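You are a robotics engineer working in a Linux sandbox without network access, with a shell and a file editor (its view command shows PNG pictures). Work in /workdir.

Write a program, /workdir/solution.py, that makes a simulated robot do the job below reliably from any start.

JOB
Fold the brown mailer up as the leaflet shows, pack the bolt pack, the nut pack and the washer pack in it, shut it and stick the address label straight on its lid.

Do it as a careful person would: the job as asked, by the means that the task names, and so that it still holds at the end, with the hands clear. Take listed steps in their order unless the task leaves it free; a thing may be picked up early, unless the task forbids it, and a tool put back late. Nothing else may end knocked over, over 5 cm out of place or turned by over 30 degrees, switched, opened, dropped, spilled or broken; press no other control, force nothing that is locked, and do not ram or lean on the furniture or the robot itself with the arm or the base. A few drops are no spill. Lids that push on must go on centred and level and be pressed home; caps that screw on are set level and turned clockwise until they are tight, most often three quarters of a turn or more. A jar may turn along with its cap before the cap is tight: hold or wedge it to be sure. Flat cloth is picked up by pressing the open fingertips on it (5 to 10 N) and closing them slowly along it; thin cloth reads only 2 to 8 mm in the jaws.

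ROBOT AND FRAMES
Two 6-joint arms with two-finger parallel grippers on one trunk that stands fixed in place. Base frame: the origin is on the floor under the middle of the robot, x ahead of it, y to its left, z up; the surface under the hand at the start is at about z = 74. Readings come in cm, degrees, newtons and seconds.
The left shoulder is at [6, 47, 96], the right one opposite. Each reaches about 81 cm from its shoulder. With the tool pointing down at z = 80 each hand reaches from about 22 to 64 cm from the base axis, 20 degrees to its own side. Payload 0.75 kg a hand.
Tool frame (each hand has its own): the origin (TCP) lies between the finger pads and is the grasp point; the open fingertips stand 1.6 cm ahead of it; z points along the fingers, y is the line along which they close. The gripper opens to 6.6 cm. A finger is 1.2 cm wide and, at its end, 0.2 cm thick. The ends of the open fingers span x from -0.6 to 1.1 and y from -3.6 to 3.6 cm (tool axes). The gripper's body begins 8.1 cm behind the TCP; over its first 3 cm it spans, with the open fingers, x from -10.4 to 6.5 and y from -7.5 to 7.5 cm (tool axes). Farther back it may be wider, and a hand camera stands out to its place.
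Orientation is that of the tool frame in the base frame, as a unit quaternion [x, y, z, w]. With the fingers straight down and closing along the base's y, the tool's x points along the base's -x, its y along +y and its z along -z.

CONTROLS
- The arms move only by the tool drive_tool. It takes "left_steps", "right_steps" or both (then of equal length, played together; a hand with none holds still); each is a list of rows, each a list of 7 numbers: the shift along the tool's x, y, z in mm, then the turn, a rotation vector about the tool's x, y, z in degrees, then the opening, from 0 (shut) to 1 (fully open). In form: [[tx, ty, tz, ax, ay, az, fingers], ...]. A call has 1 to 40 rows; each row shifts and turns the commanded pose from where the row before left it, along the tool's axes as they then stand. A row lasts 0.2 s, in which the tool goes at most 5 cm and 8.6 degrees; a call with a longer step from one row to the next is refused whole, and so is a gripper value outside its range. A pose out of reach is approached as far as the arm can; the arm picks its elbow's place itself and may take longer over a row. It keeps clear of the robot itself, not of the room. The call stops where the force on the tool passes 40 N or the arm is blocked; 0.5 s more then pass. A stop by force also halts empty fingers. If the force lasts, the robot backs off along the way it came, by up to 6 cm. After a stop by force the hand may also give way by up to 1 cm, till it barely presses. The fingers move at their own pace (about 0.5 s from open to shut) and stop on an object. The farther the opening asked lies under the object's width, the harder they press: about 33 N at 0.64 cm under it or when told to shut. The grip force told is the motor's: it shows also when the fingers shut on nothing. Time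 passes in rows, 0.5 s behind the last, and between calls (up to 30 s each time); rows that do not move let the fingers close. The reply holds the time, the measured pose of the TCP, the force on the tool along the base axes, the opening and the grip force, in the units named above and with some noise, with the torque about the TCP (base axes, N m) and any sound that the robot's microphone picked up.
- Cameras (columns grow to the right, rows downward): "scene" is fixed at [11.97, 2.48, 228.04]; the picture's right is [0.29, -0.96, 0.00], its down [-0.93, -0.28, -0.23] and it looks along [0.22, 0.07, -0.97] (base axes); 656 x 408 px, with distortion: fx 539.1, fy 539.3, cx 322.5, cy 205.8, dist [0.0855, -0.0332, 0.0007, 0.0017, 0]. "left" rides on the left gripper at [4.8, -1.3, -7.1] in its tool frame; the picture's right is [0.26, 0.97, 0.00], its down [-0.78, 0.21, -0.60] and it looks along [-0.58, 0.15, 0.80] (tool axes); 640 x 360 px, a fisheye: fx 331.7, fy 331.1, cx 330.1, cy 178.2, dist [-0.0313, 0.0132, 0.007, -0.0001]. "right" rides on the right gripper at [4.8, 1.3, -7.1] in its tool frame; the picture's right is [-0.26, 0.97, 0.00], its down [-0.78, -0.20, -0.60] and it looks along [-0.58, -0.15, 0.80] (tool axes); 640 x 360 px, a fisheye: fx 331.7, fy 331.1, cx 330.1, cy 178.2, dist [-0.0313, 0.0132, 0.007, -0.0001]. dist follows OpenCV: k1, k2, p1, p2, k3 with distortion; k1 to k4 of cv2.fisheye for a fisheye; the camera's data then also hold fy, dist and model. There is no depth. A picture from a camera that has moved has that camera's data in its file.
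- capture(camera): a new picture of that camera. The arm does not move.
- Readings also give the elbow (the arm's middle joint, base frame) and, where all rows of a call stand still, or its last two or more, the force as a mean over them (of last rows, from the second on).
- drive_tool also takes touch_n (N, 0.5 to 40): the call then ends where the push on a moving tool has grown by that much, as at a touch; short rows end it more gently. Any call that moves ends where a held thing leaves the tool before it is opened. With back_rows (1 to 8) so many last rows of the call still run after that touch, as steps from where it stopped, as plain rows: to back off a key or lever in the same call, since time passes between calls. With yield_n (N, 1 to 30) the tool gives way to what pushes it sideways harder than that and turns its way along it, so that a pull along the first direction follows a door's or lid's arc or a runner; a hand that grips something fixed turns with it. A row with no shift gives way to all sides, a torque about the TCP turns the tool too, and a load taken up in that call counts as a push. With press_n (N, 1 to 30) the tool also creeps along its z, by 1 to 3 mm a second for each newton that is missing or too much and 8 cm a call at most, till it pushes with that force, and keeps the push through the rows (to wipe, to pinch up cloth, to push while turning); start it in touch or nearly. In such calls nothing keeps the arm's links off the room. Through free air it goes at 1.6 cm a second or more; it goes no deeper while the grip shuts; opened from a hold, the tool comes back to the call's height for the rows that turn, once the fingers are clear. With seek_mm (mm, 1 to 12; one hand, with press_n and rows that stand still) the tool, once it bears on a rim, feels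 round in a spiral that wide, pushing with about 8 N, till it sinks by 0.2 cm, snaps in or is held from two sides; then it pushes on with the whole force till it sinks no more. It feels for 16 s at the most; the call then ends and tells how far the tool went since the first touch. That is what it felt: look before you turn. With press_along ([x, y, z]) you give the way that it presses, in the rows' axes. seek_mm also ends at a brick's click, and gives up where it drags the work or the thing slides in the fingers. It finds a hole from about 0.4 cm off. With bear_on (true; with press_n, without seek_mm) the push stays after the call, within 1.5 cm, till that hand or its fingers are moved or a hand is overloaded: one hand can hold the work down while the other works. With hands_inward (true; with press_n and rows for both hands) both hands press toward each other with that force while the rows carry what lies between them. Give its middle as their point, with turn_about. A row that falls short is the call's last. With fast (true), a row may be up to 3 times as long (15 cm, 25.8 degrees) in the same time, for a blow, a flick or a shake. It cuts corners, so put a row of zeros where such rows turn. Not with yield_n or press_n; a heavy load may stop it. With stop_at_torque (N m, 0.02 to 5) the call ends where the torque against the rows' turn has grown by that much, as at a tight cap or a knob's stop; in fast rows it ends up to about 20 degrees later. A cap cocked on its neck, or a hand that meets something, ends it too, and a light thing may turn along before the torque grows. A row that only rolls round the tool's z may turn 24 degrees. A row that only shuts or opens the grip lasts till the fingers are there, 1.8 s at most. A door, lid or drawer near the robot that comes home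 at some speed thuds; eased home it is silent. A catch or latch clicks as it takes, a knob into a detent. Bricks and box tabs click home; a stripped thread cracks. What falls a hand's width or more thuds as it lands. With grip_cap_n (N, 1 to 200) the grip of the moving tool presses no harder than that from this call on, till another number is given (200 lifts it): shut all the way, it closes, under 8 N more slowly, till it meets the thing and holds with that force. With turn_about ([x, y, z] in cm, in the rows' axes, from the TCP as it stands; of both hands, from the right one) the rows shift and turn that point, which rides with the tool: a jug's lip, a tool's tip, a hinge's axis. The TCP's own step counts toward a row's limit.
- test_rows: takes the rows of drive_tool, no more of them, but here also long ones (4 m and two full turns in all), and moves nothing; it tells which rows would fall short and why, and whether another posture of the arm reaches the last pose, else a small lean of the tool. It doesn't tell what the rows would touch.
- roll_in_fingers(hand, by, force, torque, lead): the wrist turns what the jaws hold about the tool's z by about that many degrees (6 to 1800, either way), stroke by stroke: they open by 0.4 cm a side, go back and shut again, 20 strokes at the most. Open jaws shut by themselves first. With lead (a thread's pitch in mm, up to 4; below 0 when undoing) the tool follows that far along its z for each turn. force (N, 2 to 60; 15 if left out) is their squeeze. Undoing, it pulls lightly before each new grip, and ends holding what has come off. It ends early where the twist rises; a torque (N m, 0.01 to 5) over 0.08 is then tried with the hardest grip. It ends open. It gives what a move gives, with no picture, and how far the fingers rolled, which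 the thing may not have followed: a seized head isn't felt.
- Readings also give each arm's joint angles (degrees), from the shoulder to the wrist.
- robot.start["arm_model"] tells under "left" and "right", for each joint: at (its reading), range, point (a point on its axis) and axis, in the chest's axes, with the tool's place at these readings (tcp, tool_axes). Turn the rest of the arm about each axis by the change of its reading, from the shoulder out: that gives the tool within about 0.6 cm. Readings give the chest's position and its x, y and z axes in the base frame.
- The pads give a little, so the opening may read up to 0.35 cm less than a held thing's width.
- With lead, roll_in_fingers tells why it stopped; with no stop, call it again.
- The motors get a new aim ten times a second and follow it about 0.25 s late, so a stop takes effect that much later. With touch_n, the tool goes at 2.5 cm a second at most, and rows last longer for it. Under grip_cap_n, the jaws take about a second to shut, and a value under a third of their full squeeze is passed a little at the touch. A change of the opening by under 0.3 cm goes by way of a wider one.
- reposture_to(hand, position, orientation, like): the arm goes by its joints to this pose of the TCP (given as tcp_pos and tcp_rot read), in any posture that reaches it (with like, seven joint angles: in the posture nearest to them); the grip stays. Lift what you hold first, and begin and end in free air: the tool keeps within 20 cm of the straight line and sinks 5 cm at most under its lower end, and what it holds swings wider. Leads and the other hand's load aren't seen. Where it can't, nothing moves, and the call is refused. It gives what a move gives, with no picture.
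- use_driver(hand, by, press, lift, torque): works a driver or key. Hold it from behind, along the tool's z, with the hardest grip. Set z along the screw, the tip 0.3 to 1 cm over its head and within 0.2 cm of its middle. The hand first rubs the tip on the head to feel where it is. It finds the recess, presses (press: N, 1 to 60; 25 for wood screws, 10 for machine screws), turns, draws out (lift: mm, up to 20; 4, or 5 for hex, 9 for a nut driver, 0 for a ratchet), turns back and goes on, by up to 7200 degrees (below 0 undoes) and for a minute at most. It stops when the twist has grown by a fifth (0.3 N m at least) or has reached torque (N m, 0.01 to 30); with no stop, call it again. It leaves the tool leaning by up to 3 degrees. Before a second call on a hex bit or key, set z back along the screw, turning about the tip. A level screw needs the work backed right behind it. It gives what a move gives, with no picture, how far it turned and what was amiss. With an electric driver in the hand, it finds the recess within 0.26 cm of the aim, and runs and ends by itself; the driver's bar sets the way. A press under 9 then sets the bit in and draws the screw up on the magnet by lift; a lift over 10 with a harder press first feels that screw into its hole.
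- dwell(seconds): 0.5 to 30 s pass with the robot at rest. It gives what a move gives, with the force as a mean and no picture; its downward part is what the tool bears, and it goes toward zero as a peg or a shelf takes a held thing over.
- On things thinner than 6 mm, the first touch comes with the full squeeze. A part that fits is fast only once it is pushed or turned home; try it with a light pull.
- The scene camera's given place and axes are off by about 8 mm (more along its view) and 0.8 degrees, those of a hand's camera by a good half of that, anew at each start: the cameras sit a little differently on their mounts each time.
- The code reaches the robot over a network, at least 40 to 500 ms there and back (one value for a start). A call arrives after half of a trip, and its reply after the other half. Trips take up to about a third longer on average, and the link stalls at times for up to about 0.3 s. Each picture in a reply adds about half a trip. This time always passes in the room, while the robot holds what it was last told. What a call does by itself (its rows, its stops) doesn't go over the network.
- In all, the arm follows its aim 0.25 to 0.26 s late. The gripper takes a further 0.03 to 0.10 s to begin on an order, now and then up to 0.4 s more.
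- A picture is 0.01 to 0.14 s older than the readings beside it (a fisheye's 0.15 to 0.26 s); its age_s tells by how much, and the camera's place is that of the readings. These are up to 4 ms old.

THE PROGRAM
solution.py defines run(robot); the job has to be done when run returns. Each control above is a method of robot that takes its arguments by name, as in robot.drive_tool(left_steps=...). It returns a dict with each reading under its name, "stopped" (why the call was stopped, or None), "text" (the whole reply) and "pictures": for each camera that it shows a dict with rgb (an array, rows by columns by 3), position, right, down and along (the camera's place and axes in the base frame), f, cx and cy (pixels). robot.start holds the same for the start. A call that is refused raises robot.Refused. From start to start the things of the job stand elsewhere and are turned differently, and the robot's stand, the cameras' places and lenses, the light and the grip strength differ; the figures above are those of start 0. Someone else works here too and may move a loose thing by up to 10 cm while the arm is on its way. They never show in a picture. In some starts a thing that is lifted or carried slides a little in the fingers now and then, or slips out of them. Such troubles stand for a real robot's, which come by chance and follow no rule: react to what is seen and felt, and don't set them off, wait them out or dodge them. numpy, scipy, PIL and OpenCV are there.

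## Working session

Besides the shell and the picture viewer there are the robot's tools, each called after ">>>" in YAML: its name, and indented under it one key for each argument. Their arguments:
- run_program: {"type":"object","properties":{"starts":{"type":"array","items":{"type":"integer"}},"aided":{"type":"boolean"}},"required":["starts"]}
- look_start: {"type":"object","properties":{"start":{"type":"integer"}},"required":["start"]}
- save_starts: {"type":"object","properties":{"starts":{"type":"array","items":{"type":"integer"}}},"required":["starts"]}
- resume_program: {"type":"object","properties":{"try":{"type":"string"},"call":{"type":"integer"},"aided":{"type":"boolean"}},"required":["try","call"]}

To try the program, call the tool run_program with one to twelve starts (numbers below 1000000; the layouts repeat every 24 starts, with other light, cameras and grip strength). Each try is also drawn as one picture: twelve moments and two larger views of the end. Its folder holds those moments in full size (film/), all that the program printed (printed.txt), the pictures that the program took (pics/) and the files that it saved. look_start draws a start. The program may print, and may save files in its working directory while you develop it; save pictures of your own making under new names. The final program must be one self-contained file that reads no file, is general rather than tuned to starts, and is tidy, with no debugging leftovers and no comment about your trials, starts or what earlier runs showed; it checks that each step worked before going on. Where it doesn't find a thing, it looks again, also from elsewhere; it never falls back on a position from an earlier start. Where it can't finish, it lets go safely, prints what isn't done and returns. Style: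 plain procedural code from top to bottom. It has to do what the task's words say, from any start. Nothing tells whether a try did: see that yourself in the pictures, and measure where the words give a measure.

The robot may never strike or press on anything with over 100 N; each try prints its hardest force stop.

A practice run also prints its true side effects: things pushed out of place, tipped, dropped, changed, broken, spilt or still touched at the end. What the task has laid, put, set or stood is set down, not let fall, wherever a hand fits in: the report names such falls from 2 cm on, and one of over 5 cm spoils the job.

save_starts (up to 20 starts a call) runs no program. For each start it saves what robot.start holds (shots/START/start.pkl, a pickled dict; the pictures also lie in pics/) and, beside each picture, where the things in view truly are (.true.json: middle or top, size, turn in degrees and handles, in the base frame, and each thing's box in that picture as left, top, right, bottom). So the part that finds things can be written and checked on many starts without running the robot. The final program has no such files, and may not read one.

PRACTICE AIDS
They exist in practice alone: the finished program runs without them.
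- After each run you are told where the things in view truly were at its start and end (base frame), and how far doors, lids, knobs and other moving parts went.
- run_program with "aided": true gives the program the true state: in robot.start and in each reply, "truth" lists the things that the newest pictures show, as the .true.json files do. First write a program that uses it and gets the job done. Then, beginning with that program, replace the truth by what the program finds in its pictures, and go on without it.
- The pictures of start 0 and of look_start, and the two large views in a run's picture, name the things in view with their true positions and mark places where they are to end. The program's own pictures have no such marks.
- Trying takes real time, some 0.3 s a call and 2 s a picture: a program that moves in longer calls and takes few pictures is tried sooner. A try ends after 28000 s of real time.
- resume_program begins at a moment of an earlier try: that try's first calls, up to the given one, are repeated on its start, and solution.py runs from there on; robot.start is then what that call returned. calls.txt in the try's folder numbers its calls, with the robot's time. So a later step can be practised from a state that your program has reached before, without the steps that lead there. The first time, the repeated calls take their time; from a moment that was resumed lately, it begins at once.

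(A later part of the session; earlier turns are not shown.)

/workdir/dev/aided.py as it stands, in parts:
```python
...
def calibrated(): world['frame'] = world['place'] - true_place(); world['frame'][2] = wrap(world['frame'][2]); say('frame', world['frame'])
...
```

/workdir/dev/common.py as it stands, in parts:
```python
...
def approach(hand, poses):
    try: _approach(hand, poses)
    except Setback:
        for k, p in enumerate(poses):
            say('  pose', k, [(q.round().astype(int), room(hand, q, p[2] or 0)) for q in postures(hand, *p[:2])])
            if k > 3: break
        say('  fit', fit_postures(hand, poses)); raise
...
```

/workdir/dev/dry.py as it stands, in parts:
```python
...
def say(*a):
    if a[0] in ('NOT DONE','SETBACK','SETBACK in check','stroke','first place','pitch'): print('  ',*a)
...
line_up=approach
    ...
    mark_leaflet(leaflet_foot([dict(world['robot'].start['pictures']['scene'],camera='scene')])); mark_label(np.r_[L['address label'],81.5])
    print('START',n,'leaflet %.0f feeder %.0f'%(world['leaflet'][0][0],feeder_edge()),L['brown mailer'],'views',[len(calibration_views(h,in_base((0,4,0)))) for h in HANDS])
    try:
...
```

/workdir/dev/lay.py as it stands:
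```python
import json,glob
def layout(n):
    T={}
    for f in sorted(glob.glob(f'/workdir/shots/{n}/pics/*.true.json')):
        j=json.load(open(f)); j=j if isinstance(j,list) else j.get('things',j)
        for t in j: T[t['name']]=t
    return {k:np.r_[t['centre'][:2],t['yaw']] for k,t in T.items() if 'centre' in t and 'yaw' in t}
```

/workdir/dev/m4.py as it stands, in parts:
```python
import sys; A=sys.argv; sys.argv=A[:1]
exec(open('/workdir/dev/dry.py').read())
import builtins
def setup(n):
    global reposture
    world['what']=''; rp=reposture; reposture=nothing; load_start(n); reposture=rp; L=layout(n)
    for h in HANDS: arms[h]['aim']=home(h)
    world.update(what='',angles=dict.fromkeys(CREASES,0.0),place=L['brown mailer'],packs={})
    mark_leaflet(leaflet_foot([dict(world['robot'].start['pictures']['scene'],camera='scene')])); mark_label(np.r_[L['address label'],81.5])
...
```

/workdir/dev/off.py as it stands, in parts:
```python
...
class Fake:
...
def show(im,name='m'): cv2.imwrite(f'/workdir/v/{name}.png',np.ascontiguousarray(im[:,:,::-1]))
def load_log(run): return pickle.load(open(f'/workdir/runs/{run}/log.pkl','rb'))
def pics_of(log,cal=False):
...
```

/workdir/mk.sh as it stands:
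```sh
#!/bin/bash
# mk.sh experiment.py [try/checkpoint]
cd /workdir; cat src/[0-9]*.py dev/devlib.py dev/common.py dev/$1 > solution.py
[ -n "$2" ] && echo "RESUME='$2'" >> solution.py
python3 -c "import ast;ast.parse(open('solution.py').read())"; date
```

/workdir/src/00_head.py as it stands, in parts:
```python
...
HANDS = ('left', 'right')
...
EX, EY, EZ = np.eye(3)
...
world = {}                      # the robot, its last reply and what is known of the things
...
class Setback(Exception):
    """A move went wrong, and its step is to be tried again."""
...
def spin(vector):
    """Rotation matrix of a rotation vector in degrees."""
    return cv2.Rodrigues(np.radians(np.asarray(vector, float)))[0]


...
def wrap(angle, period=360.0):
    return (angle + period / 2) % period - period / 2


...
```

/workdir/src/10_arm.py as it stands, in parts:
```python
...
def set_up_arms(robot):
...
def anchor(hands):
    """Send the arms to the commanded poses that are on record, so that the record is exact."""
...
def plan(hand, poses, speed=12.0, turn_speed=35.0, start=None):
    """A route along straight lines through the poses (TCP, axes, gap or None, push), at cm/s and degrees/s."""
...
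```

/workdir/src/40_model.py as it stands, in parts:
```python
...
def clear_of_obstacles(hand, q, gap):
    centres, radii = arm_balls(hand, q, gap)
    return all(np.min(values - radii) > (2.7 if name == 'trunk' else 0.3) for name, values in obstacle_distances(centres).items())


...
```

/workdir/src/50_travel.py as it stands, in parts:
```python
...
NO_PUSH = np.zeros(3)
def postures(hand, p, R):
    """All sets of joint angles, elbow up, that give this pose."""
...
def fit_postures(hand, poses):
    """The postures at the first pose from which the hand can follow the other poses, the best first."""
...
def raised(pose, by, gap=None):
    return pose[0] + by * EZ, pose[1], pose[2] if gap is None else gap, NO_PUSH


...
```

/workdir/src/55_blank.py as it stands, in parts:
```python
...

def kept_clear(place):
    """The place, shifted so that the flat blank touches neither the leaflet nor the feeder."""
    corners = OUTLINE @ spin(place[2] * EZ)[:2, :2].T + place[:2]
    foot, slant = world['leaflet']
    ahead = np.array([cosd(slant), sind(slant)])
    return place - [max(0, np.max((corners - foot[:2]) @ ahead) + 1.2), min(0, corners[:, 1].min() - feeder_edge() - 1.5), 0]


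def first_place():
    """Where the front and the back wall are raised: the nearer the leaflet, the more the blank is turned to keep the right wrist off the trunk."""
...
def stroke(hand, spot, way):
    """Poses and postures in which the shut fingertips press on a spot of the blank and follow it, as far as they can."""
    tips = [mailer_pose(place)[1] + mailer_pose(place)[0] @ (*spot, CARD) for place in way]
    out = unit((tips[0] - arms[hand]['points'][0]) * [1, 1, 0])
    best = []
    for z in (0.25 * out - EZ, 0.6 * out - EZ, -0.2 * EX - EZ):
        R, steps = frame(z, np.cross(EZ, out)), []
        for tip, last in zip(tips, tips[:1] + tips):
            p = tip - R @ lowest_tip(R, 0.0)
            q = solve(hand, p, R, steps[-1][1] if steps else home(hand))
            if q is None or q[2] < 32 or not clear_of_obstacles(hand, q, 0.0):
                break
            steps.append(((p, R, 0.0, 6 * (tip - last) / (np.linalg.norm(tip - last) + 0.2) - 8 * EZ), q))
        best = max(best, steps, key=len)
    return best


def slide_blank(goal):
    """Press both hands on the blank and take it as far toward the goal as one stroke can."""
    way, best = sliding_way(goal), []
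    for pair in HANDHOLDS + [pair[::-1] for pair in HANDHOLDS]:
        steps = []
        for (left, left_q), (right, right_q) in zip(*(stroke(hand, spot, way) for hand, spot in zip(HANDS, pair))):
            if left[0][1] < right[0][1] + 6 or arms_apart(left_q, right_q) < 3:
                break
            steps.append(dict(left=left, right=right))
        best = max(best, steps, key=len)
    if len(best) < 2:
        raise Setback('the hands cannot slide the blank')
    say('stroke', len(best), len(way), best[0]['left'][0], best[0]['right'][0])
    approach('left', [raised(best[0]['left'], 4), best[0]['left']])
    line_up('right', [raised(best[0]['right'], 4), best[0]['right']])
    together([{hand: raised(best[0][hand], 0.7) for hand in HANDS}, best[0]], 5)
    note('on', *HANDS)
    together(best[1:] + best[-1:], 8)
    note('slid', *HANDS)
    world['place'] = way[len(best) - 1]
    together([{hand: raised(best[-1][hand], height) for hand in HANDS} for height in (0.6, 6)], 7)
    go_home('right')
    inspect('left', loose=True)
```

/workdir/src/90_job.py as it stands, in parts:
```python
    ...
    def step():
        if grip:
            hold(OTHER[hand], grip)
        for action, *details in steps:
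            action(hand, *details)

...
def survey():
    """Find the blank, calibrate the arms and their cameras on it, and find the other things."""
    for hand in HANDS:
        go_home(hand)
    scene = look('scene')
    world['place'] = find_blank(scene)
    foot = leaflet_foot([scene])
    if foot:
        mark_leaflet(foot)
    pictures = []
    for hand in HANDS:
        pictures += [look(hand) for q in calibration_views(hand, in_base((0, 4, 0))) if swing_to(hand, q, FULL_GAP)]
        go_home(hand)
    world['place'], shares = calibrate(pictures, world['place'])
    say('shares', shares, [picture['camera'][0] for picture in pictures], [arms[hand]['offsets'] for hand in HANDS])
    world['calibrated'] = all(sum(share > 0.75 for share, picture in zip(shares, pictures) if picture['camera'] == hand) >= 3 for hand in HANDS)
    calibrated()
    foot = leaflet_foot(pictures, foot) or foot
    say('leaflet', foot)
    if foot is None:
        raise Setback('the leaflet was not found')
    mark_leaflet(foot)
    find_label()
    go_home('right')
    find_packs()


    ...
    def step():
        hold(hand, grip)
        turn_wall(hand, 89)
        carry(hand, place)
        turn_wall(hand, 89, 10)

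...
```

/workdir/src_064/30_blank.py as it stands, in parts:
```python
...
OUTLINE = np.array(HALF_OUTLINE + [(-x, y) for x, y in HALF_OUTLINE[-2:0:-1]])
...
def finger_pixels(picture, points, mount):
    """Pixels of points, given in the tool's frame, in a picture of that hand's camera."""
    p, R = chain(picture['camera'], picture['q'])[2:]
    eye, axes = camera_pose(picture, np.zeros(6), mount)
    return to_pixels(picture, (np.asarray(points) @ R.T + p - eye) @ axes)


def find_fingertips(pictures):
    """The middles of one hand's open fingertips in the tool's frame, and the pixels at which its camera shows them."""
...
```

```bash
cd /workdir; python3 - <<'E'
p='src/55_blank.py'; s=open(p).read()
s=s.replace('''    approach('left', [raised(best[0]['left'], 4), best[0]['left']])
    line_up('right', [raised(best[0]['right'], 4), best[0]['right']])
''','''    approach('left', [raised(best[0]['left'], 4)] + [step['left'] for step in best])
    line_up('right', [raised(best[0]['right'], 4)] + [step['right'] for step in best])
''')
s=s.replace("if q is None or q[2] < 32 or not","if q is None or q[2] < 32 or tip[0] < world['table edge'] + 1 or not")
s=s.replace('''def kept_clear(place):
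    """The place, shifted so that the flat blank touches neither the leaflet nor the feeder."""
    corners = OUTLINE @ spin(place[2] * EZ)[:2, :2].T + place[:2]
''','''def outline_at(place):
    return OUTLINE @ spin(place[2] * EZ)[:2, :2].T + place[:2]


def kept_clear(place):
    """The place, shifted so that the flat blank touches neither the leaflet nor the feeder."""
    corners = outline_at(place)
''')
open(p,'w').write(s)
p='src/90_job.py'; s=open(p).read()
s=s.replace('''    calibrated()
''','''    world['table edge'] = min(29.0, outline_at(world['place'])[:, 0].min())
    calibrated()
''')
open(p,'w').write(s)
p='dev/dry.py'; s=open(p).read()
s=s.replace("    print('START',n","    world['table edge']=min(29.0, outline_at(world['place'])[:, 0].min())\n    print('START',n")
open(p,'w').write(s)
E
(python3 dev/dry.py -c 0 1 2 3 4 5 6 7 8 9 10 11 > /tmp/d1.txt 2>&1 & python3 dev/dry.py -c 12 13 14 15 16 17 18 19 20 21 22 23 > /tmp/d2.txt 2>&1; wait); cat /tmp/d1.txt /tmp/d2.txt | cut -c1-150 | grep  '^  \|^START' | grep -v 'first place\|NOT DONE\|drag'| uniq | awk '/^START/{printf "\n%s:",$2;next} /stroke/{printf " %s/%s",$2,$3;next} {print}'; echo; ls runs/065_start5 runs/065_start6 | grep ck; grep -a CHECK runs/065_start[56]/out.txt; grep -a -B6 -A6 'not in the fingers' runs/065_start[35]/out.txt | cut -c1-170
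```

```text
0: 10/10
1: 8/8
2: 7/7
3: 5/5
4: 10/10
5: 13/20 9/9
6: 12/17 7/7
7: 6/6
8: 11/18 9/9
9: 5/5
10: 11/17   SETBACK slide the blank to its place the left hand finds no way to [32.  10.8 80.1]
 11/17   SETBACK slide the blank to its place the left hand finds no way to [32.  10.8 80.1]
 11/17   SETBACK slide the blank to its place the left hand finds no way to [32.  10.8 80.1]
 11/17   SETBACK slide the blank to its place the left hand finds no way to [32.  10.8 80.1]
 11/17   SETBACK slide the blank to its place the left hand finds no way to [32.  10.8 80.1]
 11/17   SETBACK slide the blank to its place the left hand finds no way to [32.  10.8 80.1]
 11/17   SETBACK slide the blank to its place the left hand finds no way to [32.  10.8 80.1]
   FAILED slide the blank to its place GiveUp('slide the blank to its place') 
   time 34 cpu 6

11: 5/5
12: 10/16 8/8
13: 4/4
14: 11/11
15: 5/5
16: 6/6
17: 5/5
18: 8/8
19: 14/17   SETBACK slide the blank to its place the left hand finds no way to [28.8  5.6 80.1]
 14/17   SETBACK slide the blank to its place the left hand finds no way to [28.8  5.6 80.1]
 14/17   SETBACK slide the blank to its place the left hand finds no way to [28.8  5.6 80.1]
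 14/17   SETBACK slide the blank to its place the left hand finds no way to [28.8  5.6 80.1]
 14/17   SETBACK slide the blank to its place the left hand finds no way to [28.8  5.6 80.1]
 14/17   SETBACK slide the blank to its place the left hand finds no way to [28.8  5.6 80.1]
 14/17   SETBACK slide the blank to its place the left hand finds no way to [28.8  5.6 80.1]
   FAILED slide the blank to its place GiveUp('slide the blank to its place') 
   time 48 cpu 10

20: 3/3
21: 8/12 6/6
22: 6/19 14/14   SETBACK slide the blank to its place the right hand finds no way to [57.2 -5.2 80.1]
 14/14   SETBACK slide the blank to its place the right hand finds no way to [57.2 -5.2 80.1]
 14/14   SETBACK slide the blank to its place the right hand finds no way to [57.2 -5.2 80.1]
 14/14   SETBACK slide the blank to its place the right hand finds no way to [57.2 -5.2 80.1]
 14/14   SETBACK slide the blank to its place the right hand finds no way to [57.2 -5.2 80.1]
 14/14   SETBACK slide the blank to its place the right hand finds no way to [57.2 -5.2 80.1]
   FAILED slide the blank to its place GiveUp('slide the blank to its place') 
   time 88 cpu 9

23: 12/20   SETBACK slide the blank to its place the left hand finds no way to [58.2  7.  80.1]
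 12/20   SETBACK slide the blank to its place the left hand finds no way to [58.2  7.  80.1]
 12/20   SETBACK slide the blank to its place the left hand finds no way to [58.2  7.  80.1]
 12/20   SETBACK slide the blank to its place the left hand finds no way to [58.2  7.  80.1]
 12/20   SETBACK slide the blank to its place the left hand finds no way to [58.2  7.  80.1]
 12/20   SETBACK slide the blank to its place the left hand finds no way to [58.2  7.  80.1]
 12/20   SETBACK slide the blank to its place the left hand finds no way to [58.2  7.  80.1]
   FAILED slide the blank to its place GiveUp('slide the blank to its place') 
   time 48 cpu 8

find_the_things.ck
lay_the_bolt_pack_aside.ck
lay_the_nut_pack_aside.ck
lay_the_washer_pack_aside.ck
find_the_things.ck
lay_the_bolt_pack_aside.ck
lay_the_nut_pack_aside.ck
lay_the_washer_pack_aside.ck
runs/065_start5/out.txt:CHECK find_the_things call 33 t 36.5
runs/065_start5/out.txt:CHECK lay_the_washer_pack_aside call 43 t 55.0
runs/065_start5/out.txt:CHECK lay_the_nut_pack_aside call 62 t 83.5
runs/065_start5/out.txt:CHECK lay_the_bolt_pack_aside call 72 t 100.8
runs/065_start6/out.txt:CHECK find_the_things call 33 t 40.0
runs/065_start6/out.txt:CHECK lay_the_nut_pack_aside call 47 t 60.6
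runs/065_start6/out.txt:CHECK lay_the_washer_pack_aside call 64 t 91.2
runs/065_start6/out.txt:CHECK lay_the_bolt_pack_aside call 76 t 110.7
runs/065_start3/out.txt-shares [1.   0.94 0.83 0.99 0.95 1.   1.   0.95 0.91 0.  ] ['l', 'l', 'l', 'l', 'l', 'r', 'r', 'r', 'r', 'r'] [array([-1.15,  0.02, -0.27,  1.43, 
runs/065_start3/out.txt-frame [1.09 0.39 0.09]
runs/065_start3/out.txt-leaflet (array([61.22,  2.96, 74.01]), np.float64(-9.0))
runs/065_start3/out.txt-34 t41 DONE find the things  | ([29.3, 0.1, 74.1], -87.0, 0) bw=-0 l=-0 tf=-0 lbe=0 llw=0 low=-0 lwt=-0 liw=0 riw=0
runs/065_start3/out.txt-CHECK find_the_things call 34 t 41.1
runs/065_start3/out.txt-38 t49 gripped l lag[-0.1  0.  -0.1] F[ 3 -2  1] g0.00 | ([29.3, 0.1, 74.1], -87.0, 0) l=-0 tf=-0 lbe=0 llw=0 low=-0 lwt=-0 liw=0
runs/065_start3/out.txt:SETBACK lay the bolt pack aside the bolt pack is not in the fingers
runs/065_start3/out.txt-40 t52 DONE lay the bolt pack aside  | ([29.3, 0.1, 74.1], -87.0, 0) l=-0 tf=-0 lbe=0 llw=0 low=-0 lwt=-0 liw=0
runs/065_start3/out.txt-CHECK lay_the_bolt_pack_aside call 40 t 51.8
runs/065_start3/out.txt-46 t60 gripped l lag[-0.   0.1 -0.1] F[-7  5  4] g4.31 | ([29.3, 0.1, 74.1], -87.0, 0) bw=-0 l=-0 tf=-0 lbe=0 llw=0 low=-0 lwt=-0 liw=0 rlw=0
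runs/065_start3/out.txt-48 t64 over l lag[-0.  -0.  -0.1] F[ 6 -1 -5] g4.31 | ([29.3, 0.1, 74.1], -87.0, 0) lbe=0 lwt=-0 liw=0
runs/065_start3/out.txt-49 t66 down l lag[-0.1  0.1 -0. ] F[-2 -1 11] g4.31 | ([29.3, 0.1, 74.1], -87.0, 0) lbe=0 lwt=-0 liw=0
runs/065_start3/out.txt-51 t70 DONE lay the nut pack aside  | ([29.3, 0.1, 74.1], -87.0, 0) lwt=-0 liw=0
--
runs/065_start5/out.txt-37 t43 gripped l lag[-0.1  0.1 -0. ] F[1 1 5] g3.10 | ([44.5, -6.4, 74.1], 84.0, 0) lwt=-0 liw=0 rfe=-0 rbe=0 rlw=0 row=-0 rwt=-0 riw=0
runs/065_start5/out.txt-40 t48 over l lag[-0.   0.  -0.1] F[-4  0 -4] g3.10 | ([44.5, -6.4, 74.1], 84.0, 0) lbe=0 low=-0 lwt=-0 liw=0 rbe=0 row=-0 rwt=-0 riw=0
runs/065_start5/out.txt-41 t50 down l lag[0.  0.1 0. ] F[0 0 4] g3.10 | ([44.5, -6.4, 74.1], 84.0, 0) lbe=0 low=-0 lwt=-0 liw=0 rbe=0 row=-0 rwt=-0 riw=0
runs/065_start5/out.txt-43 t55 DONE lay the washer pack aside  | ([44.5, -6.4, 74.1], 84.0, 0) low=-0 lwt=-0 liw=0 riw=0
runs/065_start5/out.txt-CHECK lay_the_washer_pack_aside call 43 t 55.0
runs/065_start5/out.txt-48 t63 gripped l lag[-0.1 -0.2  0.2] F[-4  3  4] g0.00 | ([44.5, -6.4, 74.1], 84.0, 0) fw=0 bw=-0 rfe=-0 rbe=0 rlw=0 row=-0 rwt=-0 riw=0
runs/065_start5/out.txt:SETBACK lay the nut pack aside the nut pack is not in the fingers
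runs/065_start5/out.txt-NOT DONE lay the nut pack aside
runs/065_start5/out.txt-56 t73 gripped l lag[ 0.  0. -0.] F[-1  1  4] g4.30 | ([44.5, -6.4, 74.1], 84.0, 0) fw=0 liw=0 rfe=-0 rbe=0 rlw=0 row=-0 rwt=-0 riw=0
runs/065_start5/out.txt-59 t78 over l lag[-0.  -0.  -0.1] F[12 -2 -4] g4.30 | ([44.5, -6.4, 74.1], 84.0, 0) lfe=-0 lbe=0 llw=0 low=-0 lwt=-0 liw=0 rfe=-0 rwt=-0 riw=0
runs/065_start5/out.txt-60 t80 down l lag[0.  0.1 0.2] F[-1 -1  2] g4.30 | ([44.5, -6.4, 74.1], 84.0, 0) lfe=-0 lbe=0 low=-0 lwt=-0 liw=0 rfe=-0 row=-0 rwt=-0 riw=0
runs/065_start5/out.txt-62 t84 DONE lay the nut pack aside  | ([44.5, -6.4, 74.1], 84.0, 0) lwt=-0 liw=0 riw=0
runs/065_start5/out.txt-CHECK lay_the_nut_pack_aside call 62 t 83.5
```

```bash
cd /workdir; cat > dev/m7.py <<'E'
__name__='x'
exec(open('/workdir/dev/m4.py').read())
def approach(hand,poses):
    print(hand,[q.round() for q in postures(hand,*poses[0][:2])],[q.round() for q in postures(hand,*poses[1][:2])],[q.round() for q in postures(hand,*poses[-1][:2])], len(fit_postures(hand,poses)))
    for q in postures(hand,*poses[0][:2]):
        try: r=plan(hand,poses[1:],15,40,start=(q,0,NO_PUSH)); print([int(clear_of_obstacles(hand,s[0],0)) for s in r])
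        except Setback as e: print(e)
    raise Setback('x')
for n in (10,19,23):
    setup(n); world['table edge']=min(29.0, outline_at(world['place'])[:, 0].min())
    try: slide_blank(first_place())
    except Setback: pass
E
python3 dev/m7.py
```

```text
   stroke 11 17 [32.03 10.77 76.13] [ 38.39 -19.74  76.13]
left [array([ 54.,  22., 122.,   0.,   5.,  -0.])] [array([ 54.,  29., 122.,  -0.,  -2.,   0.])] [array([ 36.,  68.,  38.,  14.,  45., -26.]), array([  36.,   68.,   39., -166.,  -45.,  154.])] 0
the left hand cannot reach [36.  12.  76.1]
   stroke 14 17 [28.82  5.57 76.13] [ 53.12 -11.88  76.12]
left [array([ 61.,  25., 116.,   0.,   8.,  -0.])] [array([ 61.,  31., 116.,   0.,   2.,  -0.])] [array([ 30.,  65.,  44.,  22.,  46., -43.]), array([  30.,   65.,   44., -158.,  -46.,  137.])] 0
the left hand cannot reach [31.   8.8 76.1]
   stroke 12 20 [58.17  7.01 76.13] [ 37.58 -16.21  76.13]
left [array([37., 54., 59.,  0., 36., -0.])] [array([37., 58., 58.,  0., 32., -0.])] [array([ 64.,  31., 116., -71.,  14.,  94.]), array([ 64.,  31., 116., 109., -14., -86.])] 0
the left hand cannot reach [40.  15.4 76.1]
```

```bash
cd /workdir; python3 - <<'E'
p='src/55_blank.py'; s=open(p).read()
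s=s.replace("for z in (0.25 * out - EZ, 0.6 * out - EZ, -0.2 * EX - EZ):","for z in (-EZ, 0.3 * out - EZ, 0.6 * out - EZ, -0.2 * EX - EZ):")
s=s.replace("q[2] < 32 or tip[0]","q[2] < 36 or q[4] < 12 or tip[0]")
open(p,'w').write(s)
E
(python3 dev/dry.py -c 0 1 2 3 4 5 6 7 8 9 10 11 > /tmp/d1.txt 2>&1 & python3 dev/dry.py -c 12 13 14 15 16 17 18 19 20 21 22 23 > /tmp/d2.txt 2>&1; wait); cat /tmp/d1.txt /tmp/d2.txt | cut -c1-150 | grep  '^  \|^START' | grep -v 'first place\|NOT DONE\|drag'| uniq | awk '/^START/{printf " | %s:",$2;next} /stroke/{printf " %s/%s",$2,$3;next} {print}' | uniq; echo
cat > dev/e30.py <<'E'
exec(open('/workdir/dev/aided.py').read())
def main(robot):
    world['table edge']=19; anchor(HANDS)
    for k in range(4):
        say('goal', first_place()); slide_blank(first_place())
        miss = world['place'] - first_place()
        if np.hypot(*miss[:2]) < 1.0 and abs(wrap(miss[2])) < 3.5: break
E
./mk.sh e30.py 065_start5/lay_the_bolt_pack_aside
```

```text
 | 0: 10/10 | 1: 8/8 | 2: 7/7 | 3: 5/5 | 4: 10/10 | 5: 11/20 11/11 | 6: 11/17 8/8 | 7: 6/6 | 8: 9/18 11/11 | 9: 5/5 | 10: 8/17 10/10 | 11: 5/5 | 12: 11/16 7/7 | 13: 4/4 | 14: 11/11 | 15: 5/5 | 16: 6/6 | 17: 5/5 | 18: 8/8 | 19: 12/17 7/7 | 20: 3/3 | 21: 8/12 6/6 | 22: 5/19 11/15 6/6 | 23: 6/20   slide the blank to its place r together FEEDER 0.7
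 11/16 7/7

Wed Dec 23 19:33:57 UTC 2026
```

>>> resume_program:
  try: "065_start5"
  call: 72
  aided: true

```text
start 5: the program ran to its end; ended at 187 s after 55 calls; force stops 0; side effects: none; picture: runs/066_start5/film.png
truly, at the start (base frame, cm): brown mailer middle [44.5, -6.4, 74.1], turned 84.0 degrees; bolt pack middle [34.4, 15.1, 75.0], turned -94.0 degrees; brown mailer inside top [44.1, -6.3, 74.3], turned 84.0 degrees; nut pack middle [53.5, 22.5, 74.9], turned -57.0 degrees; washer pack middle [41.8, 34.0, 74.9], turned 128.0 degrees; address label middle [40.7, -33.3, 81.5], turned -109.0 degrees; brown mailer back wall middle [36.8, -5.6, 74.1], turned to -0.0 degrees (shut 90.0, open 0.0); brown mailer lid middle [29.4, -4.8, 74.1], turned to -0.0 degrees (shut 90.0, open 0.0); brown mailer left lid wing middle [28.3, -14.0, 74.1], turned to 0.0 degrees (shut 90.0, open 0.0); brown mailer left back ear middle [35.9, -16.0, 74.1], turned to 0.0 degrees (shut 90.0, open 0.0); brown mailer tuck flap middle [22.3, -4.1, 74.1], turned to -0.0 degrees (shut 90.0, open 0.0); brown mailer left outer wall middle [43.3, -17.4, 74.1], turned to -0.0 degrees (shut 90.0, open 0.0); brown mailer right lid wing middle [30.2, 4.4, 74.1], turned to 0.0 degrees (shut 90.0, open 0.0); brown mailer right back ear middle [38.0, 4.8, 74.1], turned to 0.0 degrees (shut 90.0, open 0.0); brown mailer left wall top middle [43.0, -20.2, 74.1], turned to -0.0 degrees (shut 90.0, open 0.0); brown mailer right inner wall middle [46.2, 10.2, 74.1], turned to 0.0 degrees (shut 90.0, open 0.0)
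truly, at the end (base frame, cm): brown mailer middle [34.2, 1.1, 74.2], turned 41.0 degrees; bolt pack middle [37.2, 42.2, 75.0], turned -156.0 degrees; brown mailer inside top [34.0, 1.4, 74.3], turned 41.0 degrees; nut pack middle [56.5, 41.2, 74.9], turned -156.0 degrees; washer pack middle [46.4, 41.4, 74.9], turned 23.0 degrees; address label middle [40.7, -33.3, 81.5], turned -109.0 degrees; brown mailer front wall middle [39.3, -4.6, 74.2], turned to 0.0 degrees (shut 90.0, open 0.0); brown mailer left front ear middle [31.3, -11.5, 74.2], turned to -0.0 degrees (shut 90.0, open 0.0); brown mailer left outer wall middle [25.9, -6.2, 74.2], turned to 0.0 degrees (shut 90.0, open 0.0); brown mailer left wall top middle [23.8, -8.1, 74.2], turned to 0.3 degrees (shut 90.0, open 0.0); brown mailer back wall middle [29.2, 6.8, 74.2], turned to -0.0 degrees (shut 90.0, open 0.0); brown mailer left back ear middle [21.4, -0.2, 74.2], turned to 0.1 degrees (shut 90.0, open 0.0); brown mailer left inner wall middle [21.7, -9.9, 74.2], turned to -0.0 degrees (shut 90.0, open 0.0); brown mailer right front ear middle [47.1, 2.3, 74.2], turned to 0.1 degrees (shut 90.0, open 0.0); brown mailer right outer wall middle [42.6, 8.4, 74.2], turned to -0.0 degrees (shut 90.0, open 0.0); brown mailer right wall top middle [44.7, 10.3, 74.2], turned to 0.0 degrees (shut 90.0, open 0.0)
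truly, parts that move: brown mailer back wall turns from 90 (shut) to 0 (open) degrees: -0 at the start, -0 to -0 on the way, -0 at the end; brown mailer lid turns from 90 (shut) to 0 (open) degrees: -0 at the start, -0 to -0 on the way, 0 at the end; brown mailer left lid wing turns from 90 (shut) to 0 (open) degrees: 0 at the start, 0 to 0.1 on the way, 0.1 at the end; brown mailer left back ear turns from 90 (shut) to 0 (open) degrees: 0 at the start, 0 to 0.1 on the way, 0.1 at the end; brown mailer tuck flap turns from 90 (shut) to 0 (open) degrees: -0 at the start, -0 to -0 on the way, 0 at the end; brown mailer left outer wall turns from 90 (shut) to 0 (open) degrees: -0 at the start, -0 to -0 on the way, 0 at the end; brown mailer right lid wing turns from 90 (shut) to 0 (open) degrees: 0 at the start, 0 to 0 on the way, 0 at the end; brown mailer right back ear turns from 90 (shut) to 0 (open) degrees: 0 at the start, 0 to 0 on the way, 0 at the end
```

```bash
cd /workdir; cut -c1-170 runs/066_start5/out.txt | sed 's/) [a-z]*=.*//'
```

```text
goal [ 39.5  -0.5 -80. ]
stroke 12 19 [29.26  5.38 76.14] [ 51.3  -15.93  76.14]
80 t113 on l lag[-0.3  0.6 -0.8] F[1 0 8] g0.00 r lag[-0.2 -0.2 -0.1] F[-1 -1 14] g0.00 | ([44.5, -6.3, 74.1], 84.0, 0
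81 t119 slid l lag[-0.8 -0.3 -1. ] F[-14  10   3] g0.00 r lag[-0.9  0.5 -0. ] F[ 0 -9 10] g0.00 | ([34.6, 2.3, 74.2], 44.0, 0
   seen [34.39  3.61 45.63] {}
goal [ 39.5  -0.5 -80. ]
stroke 6 15 [29.68 21.35 76.  ] [32.67 -8.98 76.14]
93 t135 on l lag[-0.4  0.5 -0.6] F[0 0 4] g0.00 r lag[-0.1 -0.4 -0. ] F[-2 -4 17] g0.00 | ([34.5, 2.3, 74.2], 44.0, 0
94 t139 slid l lag[ 0.2  0.4 -0.6] F[-14   9   2] g0.00 r lag[ 0.  -0.1 -0. ] F[-5 -8 10] g0.00 | ([34.4, 0.9, 74.2], 43.0, 0
   seen [34.28  2.19 44.38] {}
goal [ 39.5  -0.5 -80. ]
stroke 6 15 [29.95 20.03 76.  ] [ 32.27 -10.36  76.14]
106 t155 on l lag[-0.3  0.4 -0.5] F[ 0 -2  4] g0.00 r lag[-0.1 -0.3 -0. ] F[-1 -2 16] g0.00 | ([34.4, 0.9, 74.2], 43.0, 0
107 t159 slid l lag[ 0.2  0.5 -0.6] F[-12   7   3] g0.00 r lag[-0.1  0.  -0. ] F[-3 -9  9] g0.00 | ([34.2, 0.9, 74.1], 42.0, 0
   seen [34.06  2.25 43.43] {}
goal [ 39.5  -0.5 -80. ]
stroke 6 15 [30.03 20.16 76.  ] [ 31.84 -10.26  76.14]
119 t175 on l lag[-0.3  0.4 -0.5] F[ 0 -1  3] g0.00 r lag[-0.1 -0.3 -0. ] F[-3 -5 15] g0.00 | ([34.2, 1.0, 74.2], 42.0, 0
120 t179 slid l lag[ 0.2  0.5 -0.7] F[-14  10   2] g0.00 r lag[ 0.   0.1 -0. ] F[-5 -8 10] g0.00 | ([34.2, 1.1, 74.2], 41.0, 0
   seen [34.09  2.37 42.63] {}
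END cpu 9
```

```bash
cd /workdir; ls runs/066_start5/film runs/066_start5/pics | head -40; grep -a 'shares' runs/065_start*/out.txt | cut -c1-330
```

```text
runs/066_start5/film:
00_0s.png
01_19s.png
02_30s.png
03_48s.png
04_68s.png
05_80s.png
06_101s.png
07_119s.png
08_135s.png
09_155s.png
10_166s.png
11_187s.png

runs/066_start5/pics:
089_left.json
089_left.png
097_right.json
097_right.png
106_left.json
106_left.png
107_right.json
107_right.png
108_scene.json
108_scene.png
112_right.json
112_right.png
121_left.json
121_left.png
122_right.json
122_right.png
123_scene.json
123_scene.png
127_right.json
127_right.png
136_left.json
136_left.png
137_right.json
137_right.png
138_scene.json
runs/065_start0/out.txt:shares [1.   1.   1.   0.   1.   1.   0.86 0.79 0.99 0.88] ['l', 'l', 'l', 'l', 'l', 'r', 'r', 'r', 'r', 'r'] [array([-0.04,  0.18, -0.48, -0.76,  3.52,  0.9 ]), array([-0.86, -0.08,  0.3 ,  1.38,  1.89,  0.76])]
runs/065_start16/out.txt:shares [0.81 0.95 1.   0.29 1.   1.   0.97 0.95 0.89 1.  ] ['l', 'l', 'l', 'l', 'l', 'r', 'r', 'r', 'r', 'r'] [array([-0.68,  0.16, -0.05,  0.83,  0.27, -0.05]), array([ 0.58,  0.01,  0.37, -2.  , -1.2 , -1.33])]
runs/065_start3/out.txt:shares [1.   0.94 0.83 0.99 0.95 1.   1.   0.95 0.91 0.  ] ['l', 'l', 'l', 'l', 'l', 'r', 'r', 'r', 'r', 'r'] [array([-1.15,  0.02, -0.27,  1.43, -0.79,  2.19]), array([-1.63,  0.06, -0.77,  4.89, -1.13, -0.34])]
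runs/065_start5/out.txt:shares [0.74 0.95 0.96 0.99 0.75 0.49 1.   0.   1.   0.88] ['l', 'l', 'l', 'l', 'l', 'r', 'r', 'r', 'r', 'r'] [array([-0.49,  0.49,  0.75, -0.79,  0.19, -0.03]), array([ 1.71,  0.01,  0.07, -0.74, -2.62,  2.06])]
runs/065_start6/out.txt:shares [1.   0.98 1.   0.89 0.99 1.   0.91 1.   1.   0.98] ['l', 'l', 'l', 'l', 'l', 'r', 'r', 'r', 'r', 'r'] [array([ 0.38,  0.48, -0.45, -0.18, -0.08, -0.74]), array([-0.83,  0.11,  0.24,  2.04,  0.18, -0.75])]
runs/065_start9/out.txt:shares [1.   1.   0.72 0.81 0.   0.94 0.9  0.99 0.   0.  ] ['l', 'l', 'l', 'l', 'l', 'r', 'r', 'r', 'r', 'r'] [array([ 1.68,  0.08,  0.8 , -3.17, -0.97, -0.55]), array([ 2.06,  0.42,  0.33, -7.15,  1.96,  1.17])]
```

View /workdir/runs/066_start5/film.png

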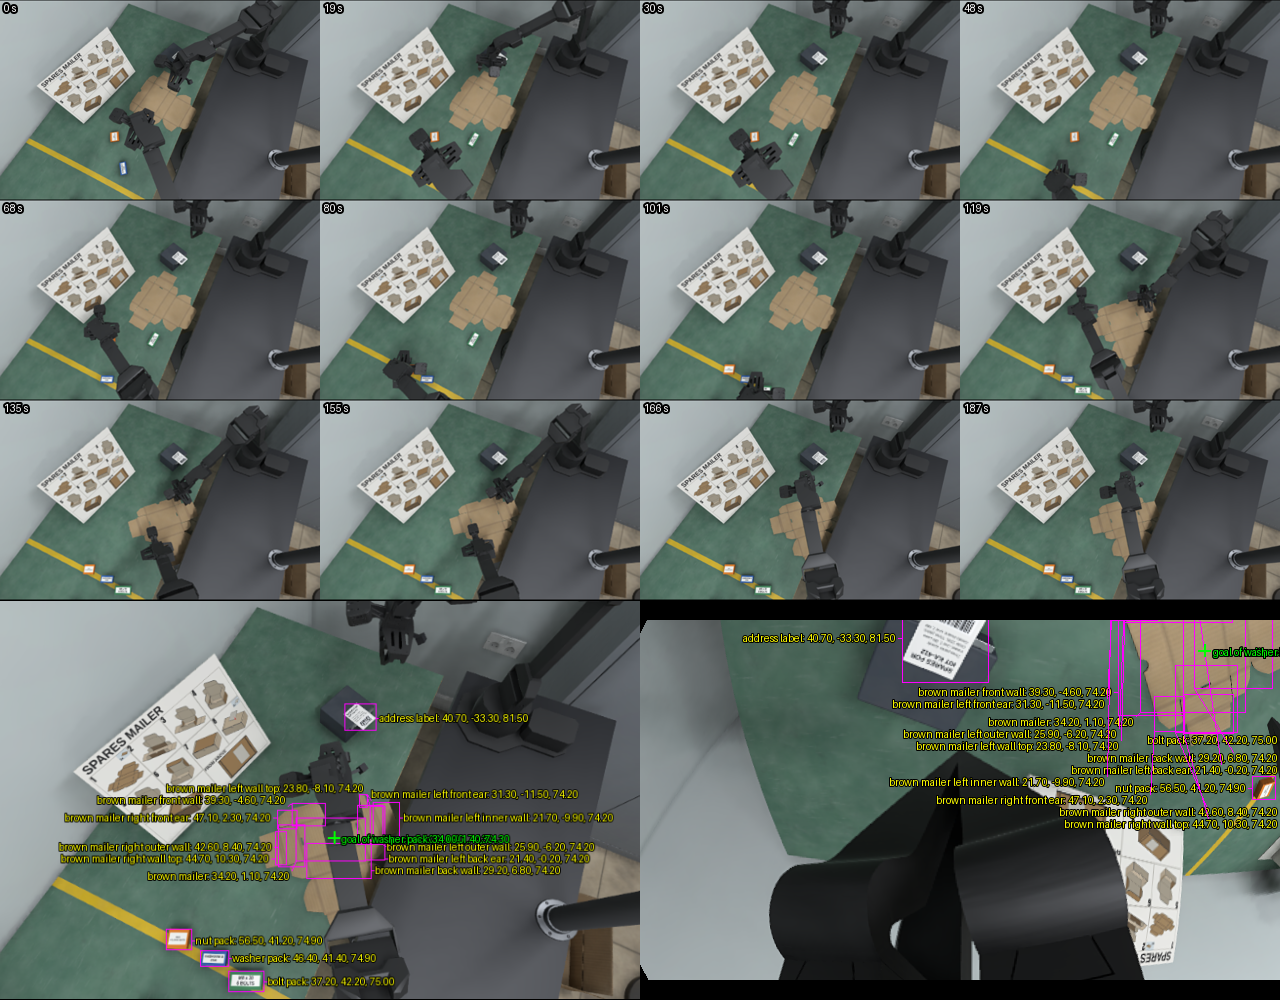

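```bash
cd /workdir; cat > dev/c1.py <<'E'
exec(open('/workdir/dev/off.py').read())
ims=[]
for run in sys.argv[1:]:
    log=load_log(run); set_up_arms(Fake(log[0]['r'])); P=[p for p in pics_of(log) if p['camera']!='scene'][:10]
    cal=[l for l in log if l['name']=='capture'][12]['cal']
    for h in HANDS:
        own=[p for p in P if p['camera']==h]; tips,px=find_fingertips(own)
        print(run,h,'off',cal[h][0],'mount',cal[h][1],'tip shift',(px-finger_pixels(own[0],tips,np.zeros(6))).ravel().round(1),'res',(px-finger_pixels(own[0],tips,cal[h][1])).ravel().round(1))
        if run.endswith('5'):
            for p in own:
                im=p['rgb'].copy()
                for u in px: cv2.circle(im,tuple(int(a) for a in u),4,(255,0,0),1)
                ims.append(cv2.resize(im,None,fx=.55,fy=.55))
show(np.vstack([np.hstack(ims[:5]),np.hstack(ims[5:])]))
E
python3 dev/c1.py 065_start5 065_start0 065_start3 065_start6 065_start9 065_start16
```

```text
065_start5 left off [-0.49  0.49  0.75 -0.79  0.19 -0.03] mount [ 0.2   0.13  1.04  0.04  0.01 -0.17] tip shift [-39.7 -12.1   3.9   4.1] res [-22.2  -0.5   0.1  10.1]
065_start5 right off [ 1.71  0.01  0.07 -0.74 -2.62  2.06] mount [ 0.21 -0.33 -1.24 -0.14 -0.17 -0.07] tip shift [  7.1  11.5 -18.3  17.9] res [ 1.1  0.2 -1.4  0.5]
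065_start0 left off [-0.04  0.18 -0.48 -0.76  3.52  0.9 ] mount [0.04 0.25 0.1  0.66 0.05 0.08] tip shift [-2.3 -5.5  0.1 -4.9] res [-0.3 -0.5  0.8 -0.4]
065_start0 right off [-0.86 -0.08  0.3   1.38  1.89  0.76] mount [-0.36  0.12 -0.17  0.21 -0.08  0.27] tip shift [12.5 -0.9  9.3 -1.9] res [ 0.   0.9 -0.  -0.5]
065_start3 left off [-1.15  0.02 -0.27  1.43 -0.79  2.19] mount [-0.01  0.82 -0.3   0.8   0.21  0.14] tip shift [  2.9 -22.7  -2.7 -19.7] res [-0.3 -3.8  1.3 -0.3]
065_start3 right off [-1.63  0.06 -0.77  4.89 -1.13 -0.34] mount [ 0.38  0.31 -0.38  0.53  0.15  0.05] tip shift [ -8.1  -5.7 -17.3  -5.3] res [-0.2 -0.4 -0.7 -0.3]
065_start6 left off [ 0.38  0.48 -0.45 -0.18 -0.08 -0.74] mount [-0.12  0.55  0.29  0.38 -0.2  -0.1 ] tip shift [  2.7 -24.1  10.3 -15.7] res [-0.5 -5.9  3.3 -0.3]
065_start6 right off [-0.83  0.11  0.24  2.04  0.18 -0.75] mount [ 0.16 -0.38 -0.18  0.05  0.25  0.18] tip shift [-8.3 13.1 -7.1 13.1] res [-3.8  0.6  0.5 -0.1]
065_start9 left off [ 1.68  0.08  0.8  -3.17 -0.97 -0.55] mount [ 0.5   0.83 -0.04  0.3   0.61  0.29] tip shift [-16.9 -23.3 -18.7 -23.9] res [ 0.1 -0.5  0.4  0.2]
065_start9 right off [ 2.06  0.42  0.33 -7.15  1.96  1.17] mount [ 0.39  0.07  0.41  0.58 -0.2   0.06] tip shift [-15.7   1.1  -6.9  -4.5] res [-1.7  0.6  0.4 -1.8]
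065_start16 left off [-0.68  0.16 -0.05  0.83  0.27 -0.05] mount [ 0.25 -0.15 -0.97 -0.18  0.27  0.16] tip shift [  0.9  11.5 -16.9   5.7] res [ 1.1  0.9 -0.3  0.6]
065_start16 right off [ 0.58  0.01  0.37 -2.   -1.2  -1.33] mount [ 0.01  0.33 -0.9   0.1  -0.19  0.01] tip shift [ 8.1 -6.5 -8.1 -4.1] res [-0.4  0.5  0.  -0.5]
```

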